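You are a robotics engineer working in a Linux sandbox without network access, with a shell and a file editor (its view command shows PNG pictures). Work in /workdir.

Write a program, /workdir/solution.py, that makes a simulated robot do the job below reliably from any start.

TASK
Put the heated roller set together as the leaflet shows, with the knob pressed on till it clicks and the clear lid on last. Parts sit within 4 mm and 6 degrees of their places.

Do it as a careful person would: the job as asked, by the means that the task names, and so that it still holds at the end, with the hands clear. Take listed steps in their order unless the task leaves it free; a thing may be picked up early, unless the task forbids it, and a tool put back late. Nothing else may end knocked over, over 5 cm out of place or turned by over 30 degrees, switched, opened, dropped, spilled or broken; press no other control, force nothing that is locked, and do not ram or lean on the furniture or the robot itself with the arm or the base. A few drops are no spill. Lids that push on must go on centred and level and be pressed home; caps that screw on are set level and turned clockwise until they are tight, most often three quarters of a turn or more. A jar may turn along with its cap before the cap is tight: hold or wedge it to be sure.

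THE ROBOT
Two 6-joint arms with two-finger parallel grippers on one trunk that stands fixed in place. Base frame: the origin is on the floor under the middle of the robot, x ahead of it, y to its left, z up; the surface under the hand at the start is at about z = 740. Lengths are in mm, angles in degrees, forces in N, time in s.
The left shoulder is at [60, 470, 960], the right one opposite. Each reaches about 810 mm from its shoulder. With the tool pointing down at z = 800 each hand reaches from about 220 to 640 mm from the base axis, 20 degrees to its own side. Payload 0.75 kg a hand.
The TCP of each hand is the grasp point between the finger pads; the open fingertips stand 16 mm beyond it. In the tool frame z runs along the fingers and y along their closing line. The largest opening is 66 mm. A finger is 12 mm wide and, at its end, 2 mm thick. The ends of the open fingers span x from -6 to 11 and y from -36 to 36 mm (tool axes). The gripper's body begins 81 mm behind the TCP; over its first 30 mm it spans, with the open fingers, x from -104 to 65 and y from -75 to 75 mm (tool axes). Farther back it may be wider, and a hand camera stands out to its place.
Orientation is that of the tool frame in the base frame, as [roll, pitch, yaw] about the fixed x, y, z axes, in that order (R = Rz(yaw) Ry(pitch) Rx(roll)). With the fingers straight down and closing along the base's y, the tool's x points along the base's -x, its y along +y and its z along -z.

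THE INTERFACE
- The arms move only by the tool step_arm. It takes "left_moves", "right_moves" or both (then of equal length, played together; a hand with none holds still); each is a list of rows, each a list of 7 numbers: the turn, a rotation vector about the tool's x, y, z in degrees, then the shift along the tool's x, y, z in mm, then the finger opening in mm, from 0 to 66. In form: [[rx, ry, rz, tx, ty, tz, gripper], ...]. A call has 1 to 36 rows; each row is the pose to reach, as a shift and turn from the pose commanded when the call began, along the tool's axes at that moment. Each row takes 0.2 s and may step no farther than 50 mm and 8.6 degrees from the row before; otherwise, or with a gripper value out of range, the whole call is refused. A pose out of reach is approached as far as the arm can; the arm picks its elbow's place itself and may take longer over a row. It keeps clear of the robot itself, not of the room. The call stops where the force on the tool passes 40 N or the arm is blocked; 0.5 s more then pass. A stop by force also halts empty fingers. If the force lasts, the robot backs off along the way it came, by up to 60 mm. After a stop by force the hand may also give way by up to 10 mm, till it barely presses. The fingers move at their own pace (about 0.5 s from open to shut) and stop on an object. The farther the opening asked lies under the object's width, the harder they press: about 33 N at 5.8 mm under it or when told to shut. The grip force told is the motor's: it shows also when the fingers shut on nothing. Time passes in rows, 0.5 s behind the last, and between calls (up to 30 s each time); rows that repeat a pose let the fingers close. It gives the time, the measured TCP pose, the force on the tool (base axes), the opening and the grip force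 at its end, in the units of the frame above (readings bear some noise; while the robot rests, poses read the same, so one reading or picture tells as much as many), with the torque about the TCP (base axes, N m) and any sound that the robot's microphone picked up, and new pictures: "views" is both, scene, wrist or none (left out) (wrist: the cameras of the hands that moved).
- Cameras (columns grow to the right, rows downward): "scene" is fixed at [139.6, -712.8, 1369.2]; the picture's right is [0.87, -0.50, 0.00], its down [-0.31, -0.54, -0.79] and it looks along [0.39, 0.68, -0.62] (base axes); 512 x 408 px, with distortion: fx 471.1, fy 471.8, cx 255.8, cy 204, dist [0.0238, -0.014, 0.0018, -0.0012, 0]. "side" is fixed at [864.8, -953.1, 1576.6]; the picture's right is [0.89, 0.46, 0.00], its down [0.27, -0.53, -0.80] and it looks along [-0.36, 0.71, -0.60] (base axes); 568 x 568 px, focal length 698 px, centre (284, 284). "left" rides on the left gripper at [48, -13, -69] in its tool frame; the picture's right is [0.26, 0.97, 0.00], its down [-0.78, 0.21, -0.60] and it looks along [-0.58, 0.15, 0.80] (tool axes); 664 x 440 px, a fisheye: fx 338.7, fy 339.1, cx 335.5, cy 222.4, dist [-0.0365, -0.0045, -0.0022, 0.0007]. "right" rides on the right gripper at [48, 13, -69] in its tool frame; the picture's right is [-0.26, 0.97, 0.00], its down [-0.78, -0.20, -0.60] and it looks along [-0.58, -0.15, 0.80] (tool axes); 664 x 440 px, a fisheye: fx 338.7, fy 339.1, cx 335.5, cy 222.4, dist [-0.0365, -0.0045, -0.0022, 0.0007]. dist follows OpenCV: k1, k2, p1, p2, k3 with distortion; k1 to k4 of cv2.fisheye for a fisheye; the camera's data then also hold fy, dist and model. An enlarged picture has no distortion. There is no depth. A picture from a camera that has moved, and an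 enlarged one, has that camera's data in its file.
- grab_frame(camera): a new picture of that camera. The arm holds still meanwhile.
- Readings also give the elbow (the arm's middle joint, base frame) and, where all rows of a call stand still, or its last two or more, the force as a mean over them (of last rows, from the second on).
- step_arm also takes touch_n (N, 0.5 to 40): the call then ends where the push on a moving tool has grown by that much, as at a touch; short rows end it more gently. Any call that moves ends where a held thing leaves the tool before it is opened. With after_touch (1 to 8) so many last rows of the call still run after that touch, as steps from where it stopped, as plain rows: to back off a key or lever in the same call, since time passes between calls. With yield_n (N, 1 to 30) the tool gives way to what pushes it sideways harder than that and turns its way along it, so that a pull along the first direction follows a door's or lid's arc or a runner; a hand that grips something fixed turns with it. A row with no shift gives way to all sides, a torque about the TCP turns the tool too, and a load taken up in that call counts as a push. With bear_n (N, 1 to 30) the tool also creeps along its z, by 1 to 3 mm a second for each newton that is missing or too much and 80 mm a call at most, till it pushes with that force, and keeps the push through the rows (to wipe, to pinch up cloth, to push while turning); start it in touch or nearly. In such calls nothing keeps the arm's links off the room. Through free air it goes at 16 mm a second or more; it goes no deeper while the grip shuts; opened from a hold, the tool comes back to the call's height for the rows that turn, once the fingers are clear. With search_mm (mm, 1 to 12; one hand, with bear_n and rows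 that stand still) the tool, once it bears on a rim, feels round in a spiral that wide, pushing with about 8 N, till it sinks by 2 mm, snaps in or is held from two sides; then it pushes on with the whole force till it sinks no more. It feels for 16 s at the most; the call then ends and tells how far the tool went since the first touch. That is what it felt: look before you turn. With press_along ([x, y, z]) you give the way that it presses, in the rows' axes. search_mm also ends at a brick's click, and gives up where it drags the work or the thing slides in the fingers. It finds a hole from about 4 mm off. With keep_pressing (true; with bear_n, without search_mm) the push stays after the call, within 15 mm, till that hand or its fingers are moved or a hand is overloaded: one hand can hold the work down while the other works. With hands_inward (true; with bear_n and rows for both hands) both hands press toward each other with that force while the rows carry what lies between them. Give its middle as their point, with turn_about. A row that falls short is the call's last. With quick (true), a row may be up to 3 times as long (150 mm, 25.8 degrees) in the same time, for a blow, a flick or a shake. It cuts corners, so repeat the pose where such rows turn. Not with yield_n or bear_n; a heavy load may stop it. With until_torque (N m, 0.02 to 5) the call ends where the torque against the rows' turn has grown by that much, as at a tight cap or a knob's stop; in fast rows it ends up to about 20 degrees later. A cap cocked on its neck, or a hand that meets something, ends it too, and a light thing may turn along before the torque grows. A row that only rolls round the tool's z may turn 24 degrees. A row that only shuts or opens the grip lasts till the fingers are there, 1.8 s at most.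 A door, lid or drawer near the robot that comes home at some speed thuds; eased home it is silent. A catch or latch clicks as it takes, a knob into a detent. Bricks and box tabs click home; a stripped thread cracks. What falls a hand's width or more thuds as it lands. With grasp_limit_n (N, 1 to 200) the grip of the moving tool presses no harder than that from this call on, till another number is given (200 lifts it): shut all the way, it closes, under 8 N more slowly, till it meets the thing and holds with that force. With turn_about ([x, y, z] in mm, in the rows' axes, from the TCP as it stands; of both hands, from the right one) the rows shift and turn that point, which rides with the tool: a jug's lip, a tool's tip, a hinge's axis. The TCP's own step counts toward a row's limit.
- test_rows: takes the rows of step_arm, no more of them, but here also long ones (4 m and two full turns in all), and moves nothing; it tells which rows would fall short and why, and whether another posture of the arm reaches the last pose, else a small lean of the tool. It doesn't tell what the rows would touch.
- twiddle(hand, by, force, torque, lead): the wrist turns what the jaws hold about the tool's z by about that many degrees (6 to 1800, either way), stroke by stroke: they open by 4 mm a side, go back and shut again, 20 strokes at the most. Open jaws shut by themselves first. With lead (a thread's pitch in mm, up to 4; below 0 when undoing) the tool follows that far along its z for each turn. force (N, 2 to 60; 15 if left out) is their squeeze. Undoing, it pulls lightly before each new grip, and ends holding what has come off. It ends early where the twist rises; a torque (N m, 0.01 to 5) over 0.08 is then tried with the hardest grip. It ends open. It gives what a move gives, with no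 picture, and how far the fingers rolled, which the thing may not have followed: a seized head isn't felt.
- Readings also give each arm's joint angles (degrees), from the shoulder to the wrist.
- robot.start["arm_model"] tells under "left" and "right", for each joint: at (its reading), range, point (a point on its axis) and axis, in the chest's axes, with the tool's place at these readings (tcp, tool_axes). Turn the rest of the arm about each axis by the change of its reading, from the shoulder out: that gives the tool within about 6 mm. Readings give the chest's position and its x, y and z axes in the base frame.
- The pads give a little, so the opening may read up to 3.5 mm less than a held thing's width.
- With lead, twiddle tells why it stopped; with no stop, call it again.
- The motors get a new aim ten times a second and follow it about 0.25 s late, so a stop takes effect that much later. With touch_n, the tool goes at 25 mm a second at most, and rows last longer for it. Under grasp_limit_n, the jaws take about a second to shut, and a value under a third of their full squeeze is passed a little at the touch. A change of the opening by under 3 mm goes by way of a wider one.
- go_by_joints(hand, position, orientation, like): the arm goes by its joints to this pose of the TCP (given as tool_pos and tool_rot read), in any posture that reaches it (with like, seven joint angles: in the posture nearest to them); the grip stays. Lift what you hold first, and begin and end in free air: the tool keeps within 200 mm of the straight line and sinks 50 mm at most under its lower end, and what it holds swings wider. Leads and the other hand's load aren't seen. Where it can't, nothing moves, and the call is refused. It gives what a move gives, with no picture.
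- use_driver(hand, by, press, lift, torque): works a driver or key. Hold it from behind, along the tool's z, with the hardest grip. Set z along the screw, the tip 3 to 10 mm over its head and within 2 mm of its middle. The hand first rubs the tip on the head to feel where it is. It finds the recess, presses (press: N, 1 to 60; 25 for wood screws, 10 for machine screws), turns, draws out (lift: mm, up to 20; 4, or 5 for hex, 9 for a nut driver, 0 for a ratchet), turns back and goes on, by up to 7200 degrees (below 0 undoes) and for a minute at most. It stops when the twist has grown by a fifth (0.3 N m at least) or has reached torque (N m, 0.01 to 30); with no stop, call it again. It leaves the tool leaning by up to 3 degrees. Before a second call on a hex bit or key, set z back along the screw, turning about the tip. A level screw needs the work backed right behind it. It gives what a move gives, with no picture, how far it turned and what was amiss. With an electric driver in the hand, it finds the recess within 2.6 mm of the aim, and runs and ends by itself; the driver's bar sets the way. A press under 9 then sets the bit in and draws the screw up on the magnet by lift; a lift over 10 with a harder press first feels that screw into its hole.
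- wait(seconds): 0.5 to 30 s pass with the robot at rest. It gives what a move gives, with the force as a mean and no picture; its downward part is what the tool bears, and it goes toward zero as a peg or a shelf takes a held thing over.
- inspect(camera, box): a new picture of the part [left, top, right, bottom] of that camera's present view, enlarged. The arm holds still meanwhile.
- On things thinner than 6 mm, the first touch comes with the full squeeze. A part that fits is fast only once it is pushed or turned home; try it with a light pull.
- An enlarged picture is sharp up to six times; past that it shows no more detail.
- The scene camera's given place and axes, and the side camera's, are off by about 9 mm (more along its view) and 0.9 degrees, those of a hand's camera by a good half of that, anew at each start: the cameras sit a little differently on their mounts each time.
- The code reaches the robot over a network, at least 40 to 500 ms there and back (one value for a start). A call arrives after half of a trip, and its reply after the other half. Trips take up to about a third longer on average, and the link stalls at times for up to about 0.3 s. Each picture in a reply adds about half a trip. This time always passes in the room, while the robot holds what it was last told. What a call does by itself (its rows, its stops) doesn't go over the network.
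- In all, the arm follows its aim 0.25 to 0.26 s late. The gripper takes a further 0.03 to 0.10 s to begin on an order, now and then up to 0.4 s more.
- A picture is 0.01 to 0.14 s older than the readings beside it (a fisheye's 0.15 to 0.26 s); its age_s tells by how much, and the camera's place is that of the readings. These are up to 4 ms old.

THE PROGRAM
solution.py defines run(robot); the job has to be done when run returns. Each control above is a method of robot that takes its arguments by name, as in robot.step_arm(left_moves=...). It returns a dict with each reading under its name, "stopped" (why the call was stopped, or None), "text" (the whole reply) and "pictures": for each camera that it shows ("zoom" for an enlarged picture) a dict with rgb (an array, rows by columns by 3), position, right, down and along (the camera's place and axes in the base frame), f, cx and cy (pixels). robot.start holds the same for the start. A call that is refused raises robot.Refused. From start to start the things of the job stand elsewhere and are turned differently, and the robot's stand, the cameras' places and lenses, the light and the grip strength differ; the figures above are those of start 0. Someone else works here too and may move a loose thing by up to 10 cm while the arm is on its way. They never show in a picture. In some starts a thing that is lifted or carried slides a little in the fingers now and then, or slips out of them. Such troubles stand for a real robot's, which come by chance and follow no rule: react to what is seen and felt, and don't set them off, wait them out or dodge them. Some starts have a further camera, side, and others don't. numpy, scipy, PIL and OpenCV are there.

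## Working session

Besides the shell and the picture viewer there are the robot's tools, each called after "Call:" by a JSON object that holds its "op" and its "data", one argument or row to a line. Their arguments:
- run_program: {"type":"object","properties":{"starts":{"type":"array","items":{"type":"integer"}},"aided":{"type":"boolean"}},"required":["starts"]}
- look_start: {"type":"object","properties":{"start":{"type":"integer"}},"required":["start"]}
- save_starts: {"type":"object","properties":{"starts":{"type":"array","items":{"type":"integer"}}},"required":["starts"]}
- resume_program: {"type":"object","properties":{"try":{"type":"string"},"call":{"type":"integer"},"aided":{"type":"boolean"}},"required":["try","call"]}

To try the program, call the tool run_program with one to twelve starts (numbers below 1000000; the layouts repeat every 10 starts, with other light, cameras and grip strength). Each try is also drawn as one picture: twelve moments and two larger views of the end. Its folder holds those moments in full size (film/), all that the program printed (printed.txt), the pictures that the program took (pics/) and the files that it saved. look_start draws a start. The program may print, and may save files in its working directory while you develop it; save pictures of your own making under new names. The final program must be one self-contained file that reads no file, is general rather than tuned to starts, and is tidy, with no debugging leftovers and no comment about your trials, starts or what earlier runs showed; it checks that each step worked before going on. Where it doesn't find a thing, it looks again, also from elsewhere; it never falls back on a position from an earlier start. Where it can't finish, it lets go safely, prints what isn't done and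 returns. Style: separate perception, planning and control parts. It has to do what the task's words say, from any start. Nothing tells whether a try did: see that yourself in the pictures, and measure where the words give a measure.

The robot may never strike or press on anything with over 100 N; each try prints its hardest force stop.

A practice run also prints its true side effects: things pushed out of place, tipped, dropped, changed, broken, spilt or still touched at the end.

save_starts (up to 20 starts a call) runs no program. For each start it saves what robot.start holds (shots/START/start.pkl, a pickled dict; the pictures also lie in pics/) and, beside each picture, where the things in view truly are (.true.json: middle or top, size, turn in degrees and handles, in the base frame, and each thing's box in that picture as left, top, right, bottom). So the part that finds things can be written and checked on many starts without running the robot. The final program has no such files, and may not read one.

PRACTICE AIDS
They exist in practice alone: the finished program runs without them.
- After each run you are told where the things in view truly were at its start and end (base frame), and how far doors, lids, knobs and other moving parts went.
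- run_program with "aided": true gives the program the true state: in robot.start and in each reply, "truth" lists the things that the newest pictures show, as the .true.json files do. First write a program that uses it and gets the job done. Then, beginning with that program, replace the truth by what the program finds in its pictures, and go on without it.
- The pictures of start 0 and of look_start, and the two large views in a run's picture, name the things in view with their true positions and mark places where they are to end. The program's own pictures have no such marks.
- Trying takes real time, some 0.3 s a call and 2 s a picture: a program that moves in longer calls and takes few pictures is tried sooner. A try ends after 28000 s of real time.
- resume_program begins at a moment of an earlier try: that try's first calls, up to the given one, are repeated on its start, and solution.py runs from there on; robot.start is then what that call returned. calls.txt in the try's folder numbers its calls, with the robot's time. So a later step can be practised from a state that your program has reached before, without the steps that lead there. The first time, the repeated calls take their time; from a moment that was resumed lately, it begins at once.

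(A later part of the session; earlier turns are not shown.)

Call:
{"op": "run_program", "data": {
  "starts": [0,11,2,13,6,17,8,19]
}}

```text
start 0: the program ran to its end; ended at 249 s after 121 calls; force stops 0; side effects: none; picture: runs/013_start0/film.png
truly, at the start (base frame, mm): large hair roller middle [561.0, -350.0, 771.0], turned -102.0 degrees; large hair roller middle [729.0, -191.0, 758.0], turned -101.0 degrees; large hair roller middle [455.0, -190.0, 779.0], turned -10.0 degrees; large hair roller middle [443.0, -368.0, 771.0], turned 4.0 degrees; medium hair roller middle [641.0, -239.0, 779.0], turned -177.0 degrees; medium hair roller middle [321.0, 186.0, 771.0], turned 23.0 degrees; medium hair roller middle [563.0, -238.0, 779.0], turned 49.0 degrees; small hair roller middle [320.0, -216.0, 771.0], turned -49.0 degrees; small hair roller middle [371.0, -369.0, 752.0], turned 10.0 degrees; small hair roller middle [601.0, -166.0, 779.0], turned -5.0 degrees; clip rack middle [407.0, -106.0, 761.0], turned -96.0 degrees; claw clip middle [371.0, 124.0, 767.0], turned 3.0 degrees; claw clip middle [327.0, 53.0, 759.0], turned -104.0 degrees; claw clip middle [578.0, 267.0, 767.0], turned 130.0 degrees; claw clip middle [408.0, 36.0, 767.0], turned -127.0 degrees; clear heater lid middle [546.0, 384.0, 800.0], turned -179.0 degrees
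truly, at the end (base frame, mm): large hair roller middle [561.0, -350.0, 771.0], turned -102.0 degrees; large hair roller middle [729.0, -191.0, 758.0], turned -101.0 degrees; large hair roller middle [455.0, -190.0, 779.0], turned -10.0 degrees; large hair roller middle [443.0, -368.0, 771.0], turned 4.0 degrees; medium hair roller middle [641.0, -239.0, 779.0], turned -177.0 degrees; medium hair roller middle [321.0, 186.0, 771.0], turned 23.0 degrees; medium hair roller middle [563.0, -238.0, 779.0], turned 49.0 degrees; small hair roller middle [320.0, -216.0, 771.0], turned -49.0 degrees; small hair roller middle [371.0, -369.0, 752.0], turned 10.0 degrees; small hair roller middle [601.0, -166.0, 779.0], turned -5.0 degrees; clip rack middle [407.0, -106.0, 761.0], turned -96.0 degrees; claw clip middle [371.0, 124.0, 767.0], turned 3.0 degrees; claw clip middle [327.0, 53.0, 759.0], turned -104.0 degrees; claw clip middle [578.0, 267.0, 767.0], turned 130.0 degrees; claw clip middle [408.0, 36.0, 767.0], turned -127.0 degrees; clear heater lid middle [546.0, 384.0, 800.0], turned -179.0 degrees
[561.49  68.04 792.82] -0.22 15 [0.2  0.24 0.4  0.09 0.12 0.05]
[-0.08  0.21 -0.12  0.27  1.61  1.4  -1.56 -0.38  2.7  -0.27 -0.01 -0.01  0.    0.29  0.05]
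[ 0.32  0.07 -0.19 -0.54  1.46 -2.4  -7.55 -0.74 -1.48 -0.8  -0.37 -0.07 -0.   -0.29 -0.05]

start 11: the program ran to its end; ended at 257 s after 118 calls; force stops 0; side effects: none; picture: runs/013_start11/film.png
truly, at the start (base frame, mm): large hair roller middle [726.0, -198.0, 758.0], turned -92.0 degrees; large hair roller middle [366.0, -304.0, 779.0], turned -31.0 degrees; large hair roller middle [600.0, -100.0, 779.0], turned 134.0 degrees; large hair roller middle [399.0, -125.0, 779.0], turned -85.0 degrees; medium hair roller middle [427.0, -351.0, 771.0], turned -17.0 degrees; medium hair roller middle [614.0, -371.0, 771.0], turned 151.0 degrees; medium hair roller middle [584.0, -296.0, 779.0], turned 22.0 degrees; small hair roller middle [306.0, -100.0, 752.0], turned -87.0 degrees; small hair roller middle [368.0, -365.0, 771.0], turned 24.0 degrees; small hair roller middle [444.0, -249.0, 779.0], turned 7.0 degrees; clip rack middle [397.0, 36.0, 761.0], turned 165.0 degrees; claw clip middle [374.0, 137.0, 767.0], turned -107.0 degrees; claw clip middle [307.0, -18.0, 749.0], turned 91.0 degrees; claw clip middle [310.0, 127.0, 759.0], turned 67.0 degrees; claw clip middle [321.0, 296.0, 759.0], turned -11.0 degrees; clear heater lid middle [550.0, 375.0, 800.0], turned -64.0 degrees
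truly, at the end (base frame, mm): large hair roller middle [726.0, -198.0, 758.0], turned -92.0 degrees; large hair roller middle [366.0, -304.0, 779.0], turned -31.0 degrees; large hair roller middle [600.0, -100.0, 779.0], turned 134.0 degrees; large hair roller middle [399.0, -125.0, 779.0], turned -85.0 degrees; medium hair roller middle [427.0, -351.0, 771.0], turned -17.0 degrees; medium hair roller middle [614.0, -371.0, 771.0], turned 151.0 degrees; medium hair roller middle [584.0, -296.0, 779.0], turned 22.0 degrees; small hair roller middle [306.0, -100.0, 752.0], turned -87.0 degrees; small hair roller middle [368.0, -365.0, 771.0], turned 24.0 degrees; small hair roller middle [444.0, -249.0, 779.0], turned 7.0 degrees; clip rack middle [397.0, 36.0, 761.0], turned 165.0 degrees; claw clip middle [374.0, 137.0, 767.0], turned -107.0 degrees; claw clip middle [307.0, -18.0, 749.0], turned 91.0 degrees; claw clip middle [310.0, 127.0, 759.0], turned 67.0 degrees; claw clip middle [321.0, 296.0, 759.0], turned -11.0 degrees; clear heater lid middle [550.0, 375.0, 800.0], turned -64.0 degrees
noview {'name': 'large hair roller', 'centre': [726.0, -199.0, 758.0], 'size': [38.0, 36.0, 62.0], 'yaw': -92.0, 'tilt': 90, 'foot_top_z': [732.0, 784.0], 'box': [388, 226, 426, 252]}
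noview {'name': 'large hair roller', 'centre': [726.0, -198.0, 758.0], 'size': [38.0, 36.0, 62.0], 'yaw': -92.0, 'tilt': 90, 'foot_top_z': [732.0, 784.0], 'box': [380, 237, 416, 260]}
[564.4   67.57 792.28] -0.11 15 [0.14 0.25 0.26 0.13 0.13 0.04]
[-0.69 -0.11  0.27  2.12  0.38 -2.21  5.54 -5.94 -1.37 -0.62 -0.15  0.13  0.    0.28  0.12]
[-0.13 -0.03  0.05  0.42  0.74 -4.36 12.68 -2.89 -7.35  0.4  -0.44  0.03 -0.   -0.28 -0.11]

start 2: the program ran to its end; ended at 236 s after 103 calls; force stops 0; side effects: none; picture: runs/013_start2/film.png
truly, at the start (base frame, mm): large hair roller middle [328.0, -348.0, 771.0], turned -53.0 degrees; large hair roller middle [315.0, -124.0, 771.0], turned 48.0 degrees; large hair roller middle [397.0, -127.0, 779.0], turned -47.0 degrees; large hair roller middle [518.0, -157.0, 779.0], turned 168.0 degrees; medium hair roller middle [561.0, -386.0, 771.0], turned 136.0 degrees; medium hair roller middle [639.0, -198.0, 779.0], turned -106.0 degrees; medium hair roller middle [500.0, -234.0, 779.0], turned 34.0 degrees; small hair roller middle [389.0, -352.0, 771.0], turned -138.0 degrees; small hair roller middle [507.0, -101.0, 779.0], turned -144.0 degrees; small hair roller middle [605.0, -270.0, 779.0], turned 73.0 degrees; clip rack middle [344.0, 157.0, 761.0], turned -102.0 degrees; claw clip middle [303.0, 377.0, 759.0], turned 80.0 degrees; claw clip middle [353.0, 14.0, 767.0], turned 134.0 degrees; claw clip middle [311.0, -64.0, 759.0], turned 60.0 degrees; claw clip middle [321.0, 67.0, 759.0], turned 3.0 degrees; clear heater lid middle [567.0, 429.0, 800.0], turned -105.0 degrees
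truly, at the end (base frame, mm): large hair roller middle [328.0, -348.0, 771.0], turned -53.0 degrees; large hair roller middle [315.0, -124.0, 771.0], turned 48.0 degrees; large hair roller middle [397.0, -127.0, 779.0], turned -47.0 degrees; large hair roller middle [518.0, -157.0, 779.0], turned 168.0 degrees; medium hair roller middle [561.0, -386.0, 771.0], turned 136.0 degrees; medium hair roller middle [639.0, -198.0, 779.0], turned -106.0 degrees; medium hair roller middle [500.0, -234.0, 779.0], turned 34.0 degrees; small hair roller middle [389.0, -352.0, 771.0], turned -138.0 degrees; small hair roller middle [507.0, -101.0, 779.0], turned -144.0 degrees; small hair roller middle [605.0, -270.0, 779.0], turned 73.0 degrees; clip rack middle [344.0, 157.0, 761.0], turned -102.0 degrees; claw clip middle [303.0, 377.0, 759.0], turned 80.0 degrees; claw clip middle [353.0, 14.0, 767.0], turned 134.0 degrees; claw clip middle [311.0, -64.0, 759.0], turned 60.0 degrees; claw clip middle [321.0, 67.0, 759.0], turned 3.0 degrees; clear heater lid middle [567.0, 429.0, 800.0], turned -105.0 degrees
[564.11  68.39 794.34] 0.2 15 [0.27 0.35 0.48 0.19 0.15 0.1 ]
[-0.73  0.05 -0.54  2.45  1.6   2.47  1.18  1.29 -0.28  0.45 -0.13 -0.09  0.    1.54 -0.01]
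[-0.45 -0.   -0.41  2.05  1.02  0.22 -1.3   2.4   1.28  0.72  0.32 -0.06 -0.   -1.54 -0.01]

start 13: the program ran to its end; ended at 236 s after 115 calls; force stops 0; side effects: none; picture: runs/013_start13/film.png
truly, at the start (base frame, mm): large hair roller middle [393.0, 101.0, 779.0], turned 172.0 degrees; large hair roller middle [533.0, -378.0, 758.0], turned -9.0 degrees; large hair roller middle [517.0, -262.0, 779.0], turned -57.0 degrees; large hair roller middle [316.0, -263.0, 771.0], turned 28.0 degrees; medium hair roller middle [613.0, -317.0, 779.0], turned 94.0 degrees; medium hair roller middle [322.0, 71.0, 771.0], turned 79.0 degrees; medium hair roller middle [418.0, -420.0, 771.0], turned 77.0 degrees; small hair roller middle [425.0, -264.0, 779.0], turned 26.0 degrees; small hair roller middle [386.0, -152.0, 779.0], turned 72.0 degrees; small hair roller middle [594.0, -227.0, 779.0], turned 74.0 degrees; clip rack middle [383.0, -17.0, 761.0], turned 0.0 degrees; claw clip middle [312.0, 425.0, 759.0], turned -149.0 degrees; claw clip middle [374.0, 422.0, 767.0], turned 81.0 degrees; claw clip middle [314.0, -92.0, 759.0], turned -146.0 degrees; claw clip middle [321.0, 123.0, 759.0], turned -100.0 degrees; clear heater lid middle [545.0, 338.0, 800.0], turned 0.0 degrees
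truly, at the end (base frame, mm): large hair roller middle [393.0, 101.0, 779.0], turned 172.0 degrees; large hair roller middle [533.0, -378.0, 758.0], turned -9.0 degrees; large hair roller middle [517.0, -262.0, 779.0], turned -57.0 degrees; large hair roller middle [316.0, -263.0, 771.0], turned 28.0 degrees; medium hair roller middle [613.0, -317.0, 779.0], turned 94.0 degrees; medium hair roller middle [322.0, 71.0, 771.0], turned 79.0 degrees; medium hair roller middle [418.0, -420.0, 771.0], turned 77.0 degrees; small hair roller middle [425.0, -264.0, 779.0], turned 26.0 degrees; small hair roller middle [386.0, -152.0, 779.0], turned 72.0 degrees; small hair roller middle [594.0, -227.0, 779.0], turned 74.0 degrees; clip rack middle [383.0, -17.0, 761.0], turned 0.0 degrees; claw clip middle [312.0, 425.0, 759.0], turned -149.0 degrees; claw clip middle [374.0, 422.0, 767.0], turned 81.0 degrees; claw clip middle [314.0, -92.0, 759.0], turned -146.0 degrees; claw clip middle [321.0, 123.0, 759.0], turned -100.0 degrees; clear heater lid middle [545.0, 338.0, 800.0], turned 0.0 degrees
[564.86  65.22 792.39] 0.17 15 [0.24 0.32 0.19 0.08 0.13 0.05]
[-1.22  0.1  -0.33  3.83  1.07  1.36  4.43  0.85 -7.47  0.19 -0.3  -0.08  0.01 -0.09 -0.04]
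[ 1.19  0.45 -0.05 -3.93  0.33 -4.8  -1.36 -0.76  2.49 -0.05 -0.47 -0.08 -0.01  0.09  0.05]

start 6: the program ran to its end; ended at 242 s after 115 calls; force stops 0; side effects: none; picture: runs/013_start6/film.png
truly, at the start (base frame, mm): large hair roller middle [596.0, -99.0, 779.0], turned 159.0 degrees; large hair roller middle [466.0, -189.0, 779.0], turned 179.0 degrees; large hair roller middle [550.0, -351.0, 771.0], turned -153.0 degrees; large hair roller middle [634.0, -373.0, 758.0], turned 4.0 degrees; medium hair roller middle [483.0, -261.0, 779.0], turned 106.0 degrees; medium hair roller middle [501.0, -423.0, 771.0], turned -129.0 degrees; medium hair roller middle [639.0, -154.0, 779.0], turned 22.0 degrees; small hair roller middle [580.0, -214.0, 779.0], turned -84.0 degrees; small hair roller middle [391.0, -146.0, 779.0], turned 32.0 degrees; small hair roller middle [384.0, -67.0, 779.0], turned -165.0 degrees; clip rack middle [338.0, 11.0, 761.0], turned -124.0 degrees; claw clip middle [378.0, 174.0, 767.0], turned -14.0 degrees; claw clip middle [386.0, 257.0, 767.0], turned 22.0 degrees; claw clip middle [341.0, 96.0, 767.0], turned -145.0 degrees; claw clip middle [318.0, 155.0, 759.0], turned -1.0 degrees; clear heater lid middle [536.0, 386.0, 800.0], turned -75.0 degrees
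truly, at the end (base frame, mm): large hair roller middle [596.0, -99.0, 779.0], turned 159.0 degrees; large hair roller middle [466.0, -189.0, 779.0], turned 179.0 degrees; large hair roller middle [550.0, -351.0, 771.0], turned -153.0 degrees; large hair roller middle [634.0, -373.0, 758.0], turned 4.0 degrees; medium hair roller middle [483.0, -261.0, 779.0], turned 106.0 degrees; medium hair roller middle [501.0, -423.0, 771.0], turned -129.0 degrees; medium hair roller middle [639.0, -154.0, 779.0], turned 22.0 degrees; small hair roller middle [580.0, -214.0, 779.0], turned -84.0 degrees; small hair roller middle [391.0, -146.0, 779.0], turned 32.0 degrees; small hair roller middle [384.0, -67.0, 779.0], turned -165.0 degrees; clip rack middle [338.0, 11.0, 761.0], turned -124.0 degrees; claw clip middle [378.0, 174.0, 767.0], turned -14.0 degrees; claw clip middle [386.0, 257.0, 767.0], turned 22.0 degrees; claw clip middle [341.0, 96.0, 767.0], turned -145.0 degrees; claw clip middle [318.0, 155.0, 759.0], turned -1.0 degrees; clear heater lid middle [536.0, 386.0, 800.0], turned -75.0 degrees
[571.98  70.54 793.6 ] 0.04 15 [0.21 0.41 0.36 0.13 0.09 0.09]
[-0.34  0.03 -0.1   0.6  -0.96  2.72 -4.11  1.03 -2.01  0.07 -0.52 -0.06 -0.    0.97  0.01]
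[-0.99 -0.4   0.33  3.86 -2.53  1.51 -3.03 -2.52  6.13  0.01 -0.57  0.07  0.   -0.97 -0.02]

start 17: the program ran to its end; ended at 236 s after 109 calls; force stops 0; side effects: none; picture: runs/013_start17/film.png
truly, at the start (base frame, mm): large hair roller middle [557.0, -194.0, 779.0], turned 77.0 degrees; large hair roller middle [484.0, -176.0, 779.0], turned -34.0 degrees; large hair roller middle [435.0, -265.0, 779.0], turned -62.0 degrees; large hair roller middle [723.0, -153.0, 758.0], turned -82.0 degrees; medium hair roller middle [309.0, -118.0, 771.0], turned 172.0 degrees; medium hair roller middle [314.0, -346.0, 755.0], turned 133.0 degrees; medium hair roller middle [537.0, -306.0, 779.0], turned 135.0 degrees; small hair roller middle [570.0, -410.0, 771.0], turned 80.0 degrees; small hair roller middle [359.0, -111.0, 779.0], turned -166.0 degrees; small hair roller middle [627.0, -256.0, 779.0], turned 19.0 degrees; clip rack middle [383.0, -17.0, 761.0], turned 0.0 degrees; claw clip middle [390.0, 338.0, 767.0], turned -7.0 degrees; claw clip middle [303.0, -23.0, 759.0], turned 74.0 degrees; claw clip middle [477.0, -112.0, 767.0], turned 93.0 degrees; claw clip middle [542.0, -101.0, 767.0], turned -27.0 degrees; clear heater lid middle [548.0, 362.0, 800.0], turned -83.0 degrees
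truly, at the end (base frame, mm): large hair roller middle [557.0, -194.0, 779.0], turned 77.0 degrees; large hair roller middle [484.0, -176.0, 779.0], turned -34.0 degrees; large hair roller middle [435.0, -265.0, 779.0], turned -62.0 degrees; large hair roller middle [723.0, -153.0, 758.0], turned -82.0 degrees; medium hair roller middle [309.0, -118.0, 771.0], turned 172.0 degrees; medium hair roller middle [314.0, -346.0, 755.0], turned 133.0 degrees; medium hair roller middle [537.0, -306.0, 779.0], turned 135.0 degrees; small hair roller middle [570.0, -410.0, 771.0], turned 80.0 degrees; small hair roller middle [359.0, -111.0, 779.0], turned -166.0 degrees; small hair roller middle [627.0, -256.0, 779.0], turned 19.0 degrees; clip rack middle [383.0, -17.0, 761.0], turned 0.0 degrees; claw clip middle [390.0, 338.0, 767.0], turned -7.0 degrees; claw clip middle [303.0, -23.0, 759.0], turned 74.0 degrees; claw clip middle [477.0, -112.0, 767.0], turned 93.0 degrees; claw clip middle [542.0, -101.0, 767.0], turned -27.0 degrees; clear heater lid middle [548.0, 362.0, 800.0], turned -83.0 degrees
noview {'name': 'large hair roller', 'centre': [723.0, -153.0, 758.0], 'size': [38.0, 36.0, 62.0], 'yaw': -82.0, 'tilt': 90, 'foot_top_z': [734.0, 782.0], 'box': [326, 198, 355, 223]}
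[563.53  69.19 792.21] -0.12 15 [0.21 0.17 0.4  0.11 0.17 0.03]
[-0.71 -0.06  0.37  1.35  0.95  5.09 -1.11  0.57  2.93 -0.66 -0.16 -0.1   0.    0.08 -0.01]
[-0.09 -0.19  0.34  0.74  0.05 -1.73 -1.32  2.08 -2.27  0.13 -0.03 -0.1  -0.   -0.08  0.02]

start 8: the program ran to its end; ended at 271 s after 109 calls; force stops 0; side effects: none; picture: runs/013_start8/film.png
truly, at the start (base frame, mm): large hair roller middle [651.0, -162.0, 779.0], turned 70.0 degrees; large hair roller middle [410.0, -305.0, 779.0], turned 86.0 degrees; large hair roller middle [525.0, -99.0, 779.0], turned -67.0 degrees; large hair roller middle [422.0, -370.0, 771.0], turned -123.0 degrees; medium hair roller middle [452.0, -119.0, 779.0], turned -28.0 degrees; medium hair roller middle [469.0, -216.0, 779.0], turned 106.0 degrees; medium hair roller middle [564.0, -346.0, 771.0], turned 154.0 degrees; small hair roller middle [312.0, 74.0, 771.0], turned -79.0 degrees; small hair roller middle [573.0, -270.0, 779.0], turned -177.0 degrees; small hair roller middle [313.0, -209.0, 771.0], turned 135.0 degrees; clip rack middle [368.0, -52.0, 761.0], turned -109.0 degrees; claw clip middle [342.0, 434.0, 767.0], turned 15.0 degrees; claw clip middle [372.0, 52.0, 767.0], turned 5.0 degrees; claw clip middle [345.0, 286.0, 767.0], turned -70.0 degrees; claw clip middle [577.0, 228.0, 767.0], turned 178.0 degrees; clear heater lid middle [545.0, 338.0, 800.0], turned 0.0 degrees
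truly, at the end (base frame, mm): large hair roller middle [651.0, -162.0, 779.0], turned 70.0 degrees; large hair roller middle [410.0, -305.0, 779.0], turned 86.0 degrees; large hair roller middle [525.0, -99.0, 779.0], turned -67.0 degrees; large hair roller middle [422.0, -370.0, 771.0], turned -123.0 degrees; medium hair roller middle [452.0, -119.0, 779.0], turned -28.0 degrees; medium hair roller middle [469.0, -216.0, 779.0], turned 106.0 degrees; medium hair roller middle [564.0, -346.0, 771.0], turned 154.0 degrees; small hair roller middle [312.0, 74.0, 771.0], turned -79.0 degrees; small hair roller middle [573.0, -270.0, 779.0], turned -177.0 degrees; small hair roller middle [313.0, -209.0, 771.0], turned 135.0 degrees; clip rack middle [368.0, -52.0, 761.0], turned -109.0 degrees; claw clip middle [342.0, 434.0, 767.0], turned 15.0 degrees; claw clip middle [372.0, 52.0, 767.0], turned 5.0 degrees; claw clip middle [345.0, 286.0, 767.0], turned -70.0 degrees; claw clip middle [577.0, 228.0, 767.0], turned 178.0 degrees; clear heater lid middle [545.0, 338.0, 800.0], turned 0.0 degrees
[572.41  60.5  792.53] -0.49 15 [0.38 0.46 0.27 0.1  0.07 0.12]
[-1.38 -0.16  0.02  5.29 -1.93  2.16 -2.21 -2.71  4.7  -0.36 -0.4   0.03  0.    0.17  0.01]
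[-0.32  0.09  0.2  -1.33 -0.11  2.07  3.58 -2.96 -4.39  0.1  -0.1   0.13 -0.   -0.17 -0.01]

start 19: the program ran to its end; ended at 203 s after 103 calls; force stops 0; side effects: none; picture: runs/013_start19/film.png
truly, at the start (base frame, mm): large hair roller middle [430.0, -126.0, 779.0], turned -117.0 degrees; large hair roller middle [314.0, -259.0, 771.0], turned -6.0 degrees; large hair roller middle [587.0, -280.0, 779.0], turned 13.0 degrees; large hair roller middle [585.0, -221.0, 779.0], turned 13.0 degrees; medium hair roller middle [435.0, -352.0, 771.0], turned 146.0 degrees; medium hair roller middle [407.0, -51.0, 779.0], turned 96.0 degrees; medium hair roller middle [328.0, -358.0, 771.0], turned -67.0 degrees; small hair roller middle [323.0, -3.0, 771.0], turned -176.0 degrees; small hair roller middle [500.0, -296.0, 779.0], turned 151.0 degrees; small hair roller middle [514.0, -112.0, 779.0], turned -6.0 degrees; clip rack middle [372.0, 63.0, 761.0], turned -110.0 degrees; claw clip middle [421.0, 242.0, 767.0], turned -146.0 degrees; claw clip middle [379.0, 360.0, 767.0], turned -172.0 degrees; claw clip middle [321.0, 391.0, 759.0], turned 100.0 degrees; claw clip middle [320.0, 221.0, 759.0], turned 171.0 degrees; clear heater lid middle [565.0, 356.0, 800.0], turned -99.0 degrees
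truly, at the end (base frame, mm): large hair roller middle [430.0, -126.0, 779.0], turned -117.0 degrees; large hair roller middle [314.0, -259.0, 771.0], turned -6.0 degrees; large hair roller middle [587.0, -280.0, 779.0], turned 13.0 degrees; large hair roller middle [585.0, -221.0, 779.0], turned 13.0 degrees; medium hair roller middle [435.0, -352.0, 771.0], turned 146.0 degrees; medium hair roller middle [407.0, -51.0, 779.0], turned 96.0 degrees; medium hair roller middle [328.0, -358.0, 771.0], turned -67.0 degrees; small hair roller middle [323.0, -3.0, 771.0], turned -176.0 degrees; small hair roller middle [500.0, -296.0, 779.0], turned 151.0 degrees; small hair roller middle [514.0, -112.0, 779.0], turned -6.0 degrees; clip rack middle [372.0, 63.0, 761.0], turned -110.0 degrees; claw clip middle [421.0, 242.0, 767.0], turned -146.0 degrees; claw clip middle [379.0, 360.0, 767.0], turned -172.0 degrees; claw clip middle [321.0, 391.0, 759.0], turned 100.0 degrees; claw clip middle [320.0, 221.0, 759.0], turned 171.0 degrees; clear heater lid middle [565.0, 356.0, 800.0], turned -99.0 degrees
[577.44  69.42 794.97] 0.3 15 [0.36 0.92 0.48 0.15 0.16 0.12]
[-0.71  0.28 -0.94  1.68 -1.12  1.31 -2.7  -1.12  5.03  0.07 -0.39  0.01  0.    0.55 -0.12]
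[-0.42  0.17 -0.33  1.7  -3.55 -1.27 -5.11 -2.09  5.98  0.1  -0.14 -0.01 -0.   -0.55  0.1 ]
```

```bash
cd /workdir; ls runs
```

```text
002_start2
003_start0
004_start0
005_start0
006_start0
007_start0
008_start3
009_start3
010_start3
011_start3
012_start14
012_start5
013_start0
013_start11
013_start13
013_start17
013_start19
013_start2
013_start6
013_start8
```

```bash
cd /workdir && ls && ls src dev runs && wc -l src/*.py && cat src/00_head.py src/10_geometry.py
```

```text
build.py
dev
pics
runs
shots
solution.py
src
start0
dev:
__pycache__
am0.py
am1.py
am2.py
am3.py
ba0.pkl
ba0.py
ba1.pkl
ba1.py
cal0.pkl
cal1.pkl
cam.py
g1.py
g2.py
g3.py
kin.py
lib0.py
lib1.py
m.png
m2.png
meas.py
mont.py
p1.py
plot.py
sol.py
t1.py
t2.py
t3.py
tri.py
v1.py
x1.py
x2.py
x3.py

runs:
002_start2
003_start0
004_start0
005_start0
006_start0
007_start0
008_start3
009_start3
010_start3
011_start3
012_start14
012_start5
013_start0
013_start11
013_start13
013_start17
013_start19
013_start2
013_start6
013_start8

src:
00_head.py
10_geometry.py
20_robot.py
30_things.py
40_vision.py
60_planning.py
70_control.py
   15 src/00_head.py
  174 src/10_geometry.py
  108 src/20_robot.py
   34 src/30_things.py
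  178 src/40_vision.py
   90 src/60_planning.py
  141 src/70_control.py
  740 total
"""Puts the heated roller set together: rollers, clip rack, clips, knob and, last, the lid.

Lengths are in mm and angles in degrees. Poses are 4 x 4 matrices in the robot's base frame.
"""
import functools
import itertools

import cv2
import numpy as np
from scipy import ndimage
from scipy.optimize import least_squares
from scipy.spatial import ConvexHull, cKDTree
from scipy.spatial.transform import Rotation


# ======================================================================================
# Geometry
# ======================================================================================

EX, EY, EZ = np.eye(3)


def rot(axis, degrees):
    """The rotation about an axis by an angle, or by each of several."""
    turn = np.asarray(degrees, float)[..., None] * np.asarray(axis, float)
    return Rotation.from_rotvec(turn.reshape(-1, 3), degrees=True).as_matrix().reshape(turn.shape[:-1] + (3, 3))


def rotvec(R):
    """The rotation vector of R, in degrees."""
    R = R[..., :3, :3]
    return Rotation.from_matrix(R.reshape(-1, 3, 3)).as_rotvec(degrees=True).reshape(R.shape[:-1])


def norm(v):
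    return np.linalg.norm(v, axis=-1)


def unit(v):
    return v / np.maximum(norm(v), 1e-9)[..., None]


def angle(a, b):
    return np.degrees(np.arccos(np.clip((unit(a) * unit(b)).sum(-1), -1, 1)))


def heading(v):
    return np.degrees(np.arctan2(v[..., 1], v[..., 0]))


def pose(p=(0, 0, 0), R=np.eye(3)):
    T = np.zeros(np.broadcast_shapes(np.shape(p)[:-1], R.shape[:-2]) + (4, 4))
    T[..., :3, :3], T[..., :3, 3], T[..., 3, 3] = R, p, 1
    return T


def spin(axis, degrees):
    return pose(R=rot(axis, degrees))


def inv(T):
    R = T[..., :3, :3].swapaxes(-1, -2)
    return pose(-(R @ T[..., :3, 3:])[..., 0], R)


def apply(T, points):
    return np.asarray(points, float) @ T[:3, :3].T + T[:3, 3]


def shifted(T, by):
    return pose(T[..., :3, 3] + by, T[..., :3, :3])


def nudged(T, x):
    """T shifted by x[:3] and turned about its own origin by x[3:] degrees, in the outer axes."""
    return pose(T[..., :3, 3] + x[..., :3], rot(x[..., 3:], 1.0) @ T[..., :3, :3])


def offset(A, B):
    """The shift and turn that take pose A to pose B, in the outer axes."""
    turn = rotvec(B[..., :3, :3] @ A[..., :3, :3].swapaxes(-1, -2))
    return np.concatenate([B[..., :3, 3] - A[..., :3, 3], turn], -1)


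def turn_between(a, b):
    return rot(unit(np.cross(a, b)), angle(a, b))


def ramp(x, low, high):
    return np.clip((x - low) / (high - low), 0, 1)


def box(x, y, z):
    return np.array(list(itertools.product(x, y, z)), float)


def disc(radius, z, centre=(0, 0), sides=24):
    a = np.linspace(0, 2 * np.pi, sides, endpoint=False)
    return np.c_[centre[0] + radius * np.cos(a), centre[1] + radius * np.sin(a), np.full(sides, float(z))]


def lathe(profile, centre=(0, 0), sides=24):
    return np.concatenate([disc(r, z, centre, sides) for r, z in profile])


def prism(profile, y):
    return np.array([(x, v, z) for x, z in profile for v in y], float)


class Shape:
    """A rigid body made of convex pieces, with points sampled along its edges."""

    def __init__(self, pieces, step=2.0):
        self.pieces = [np.asarray(p, float) for p in pieces]
        self.corners = np.concatenate(self.pieces)
        self.middle = (self.corners.min(0) + self.corners.max(0)) / 2
        self.radius = np.linalg.norm(self.corners - self.middle, axis=1).max()
        planes, samples, owner = [], [], []
        for k, piece in enumerate(self.pieces):
            hull = ConvexHull(piece)
            planes.append(np.unique(hull.equations.round(5), axis=0))
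            for f, neighbours in enumerate(hull.neighbors):
                for corner, g in enumerate(neighbours):
                    na, nb = hull.equations[[f, g], :3]
                    if g < f or na @ nb > 0.9999:
                        continue
                    a, b = piece[np.delete(hull.simplices[f], corner)]
                    n = max(1, round(np.linalg.norm(b - a) / step))
                    samples += [(a + (b - a) * (i + 0.5) / n, unit(b - a), na, nb) for i in range(n)]
                    owner += [k] * n
        self.planes = np.concatenate(planes)
        self.first = np.cumsum([0] + [len(p) for p in planes[:-1]])
        samples = np.array(samples)
        depth = self._depths(samples[:, 0])
        depth[np.arange(len(owner)), owner] = np.inf
        self.edge, self.along, self.face_a, self.face_b = samples[depth.min(1) > 0.05].transpose(1, 0, 2)

    def _depths(self, points):
        return np.maximum.reduceat(points @ self.planes[:, :3].T + self.planes[:, 3], self.first, axis=1)

    def distance(self, points):
        """A lower bound of each point's distance from the body; negative inside."""
        return self._depths(points).min(1)

    def hides(self, eye, points, margin=0.0, short=0.4):
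        """Whether the body, grown by the margin, lies between the eye and each point."""
        ray = points - eye
        reach = np.linalg.norm(ray, axis=1)
        rate = (ray / reach[:, None]) @ self.planes[:, :3].T
        rate[np.abs(rate) < 1e-9] = 1e-9
        t = -(self.planes[:, :3] @ eye + self.planes[:, 3] - margin) / rate
        enter = np.maximum.reduceat(np.where(rate < 0, t, -np.inf), self.first, axis=1)
        leave = np.minimum.reduceat(np.where(rate > 0, t, np.inf), self.first, axis=1)
        return ((enter < leave) & (leave > 0) & (enter < reach[:, None] - short)).any(1)

    def edges_from(self, eye, creases=False, halo=1.0):
        """Visible edge points, their tangents and outward directions, and which are on the outline."""
        sight = eye - self.edge
        front_a, front_b = (self.face_a * sight).sum(1) > 0, (self.face_b * sight).sum(1) > 0
        take = front_a != front_b
        if creases:
            take |= front_a & front_b & ((self.face_a * self.face_b).sum(1) < 0.8)
        take[take] = ~self.hides(eye, self.edge[take], margin=-0.05)
        points, along, sight = self.edge[take], self.along[take], sight[take]
        out = unit(np.cross(along, sight))
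        out *= np.where((out * (self.face_a + self.face_b)[take]).sum(1) < 0, -1, 1)[:, None]
        outline = ~self.hides(eye, points + halo * out, short=-1e3)
        keep = outline | creases
        return points[keep], along[keep], out[keep], outline[keep]

    @functools.lru_cache(maxsize=None)
    def skin(self, step):
        """Points on the surface, about a step apart."""
        points = [self.edge]
        for piece in self.pieces:
            for a, b, c in piece[ConvexHull(piece).simplices]:
                n = int(max(np.linalg.norm(b - a), np.linalg.norm(c - a), np.linalg.norm(c - b)) / step * 1.5) + 1
                u, v = np.array([(i, j) for i in range(n + 1) for j in range(n + 1 - i)]).T / n
                points.append(a + u[:, None] * (b - a) + v[:, None] * (c - a))
        points = np.concatenate([self.corners] + points)
        points = points[self.distance(points) > -0.1]
        tree, taken, keep = cKDTree(points), np.zeros(len(points), bool), []
        for i in range(len(points)):
            if not taken[i]:
                keep.append(i)
                taken[tree.query_ball_point(points[i], step * 0.8)] = True
        return points[keep]
```

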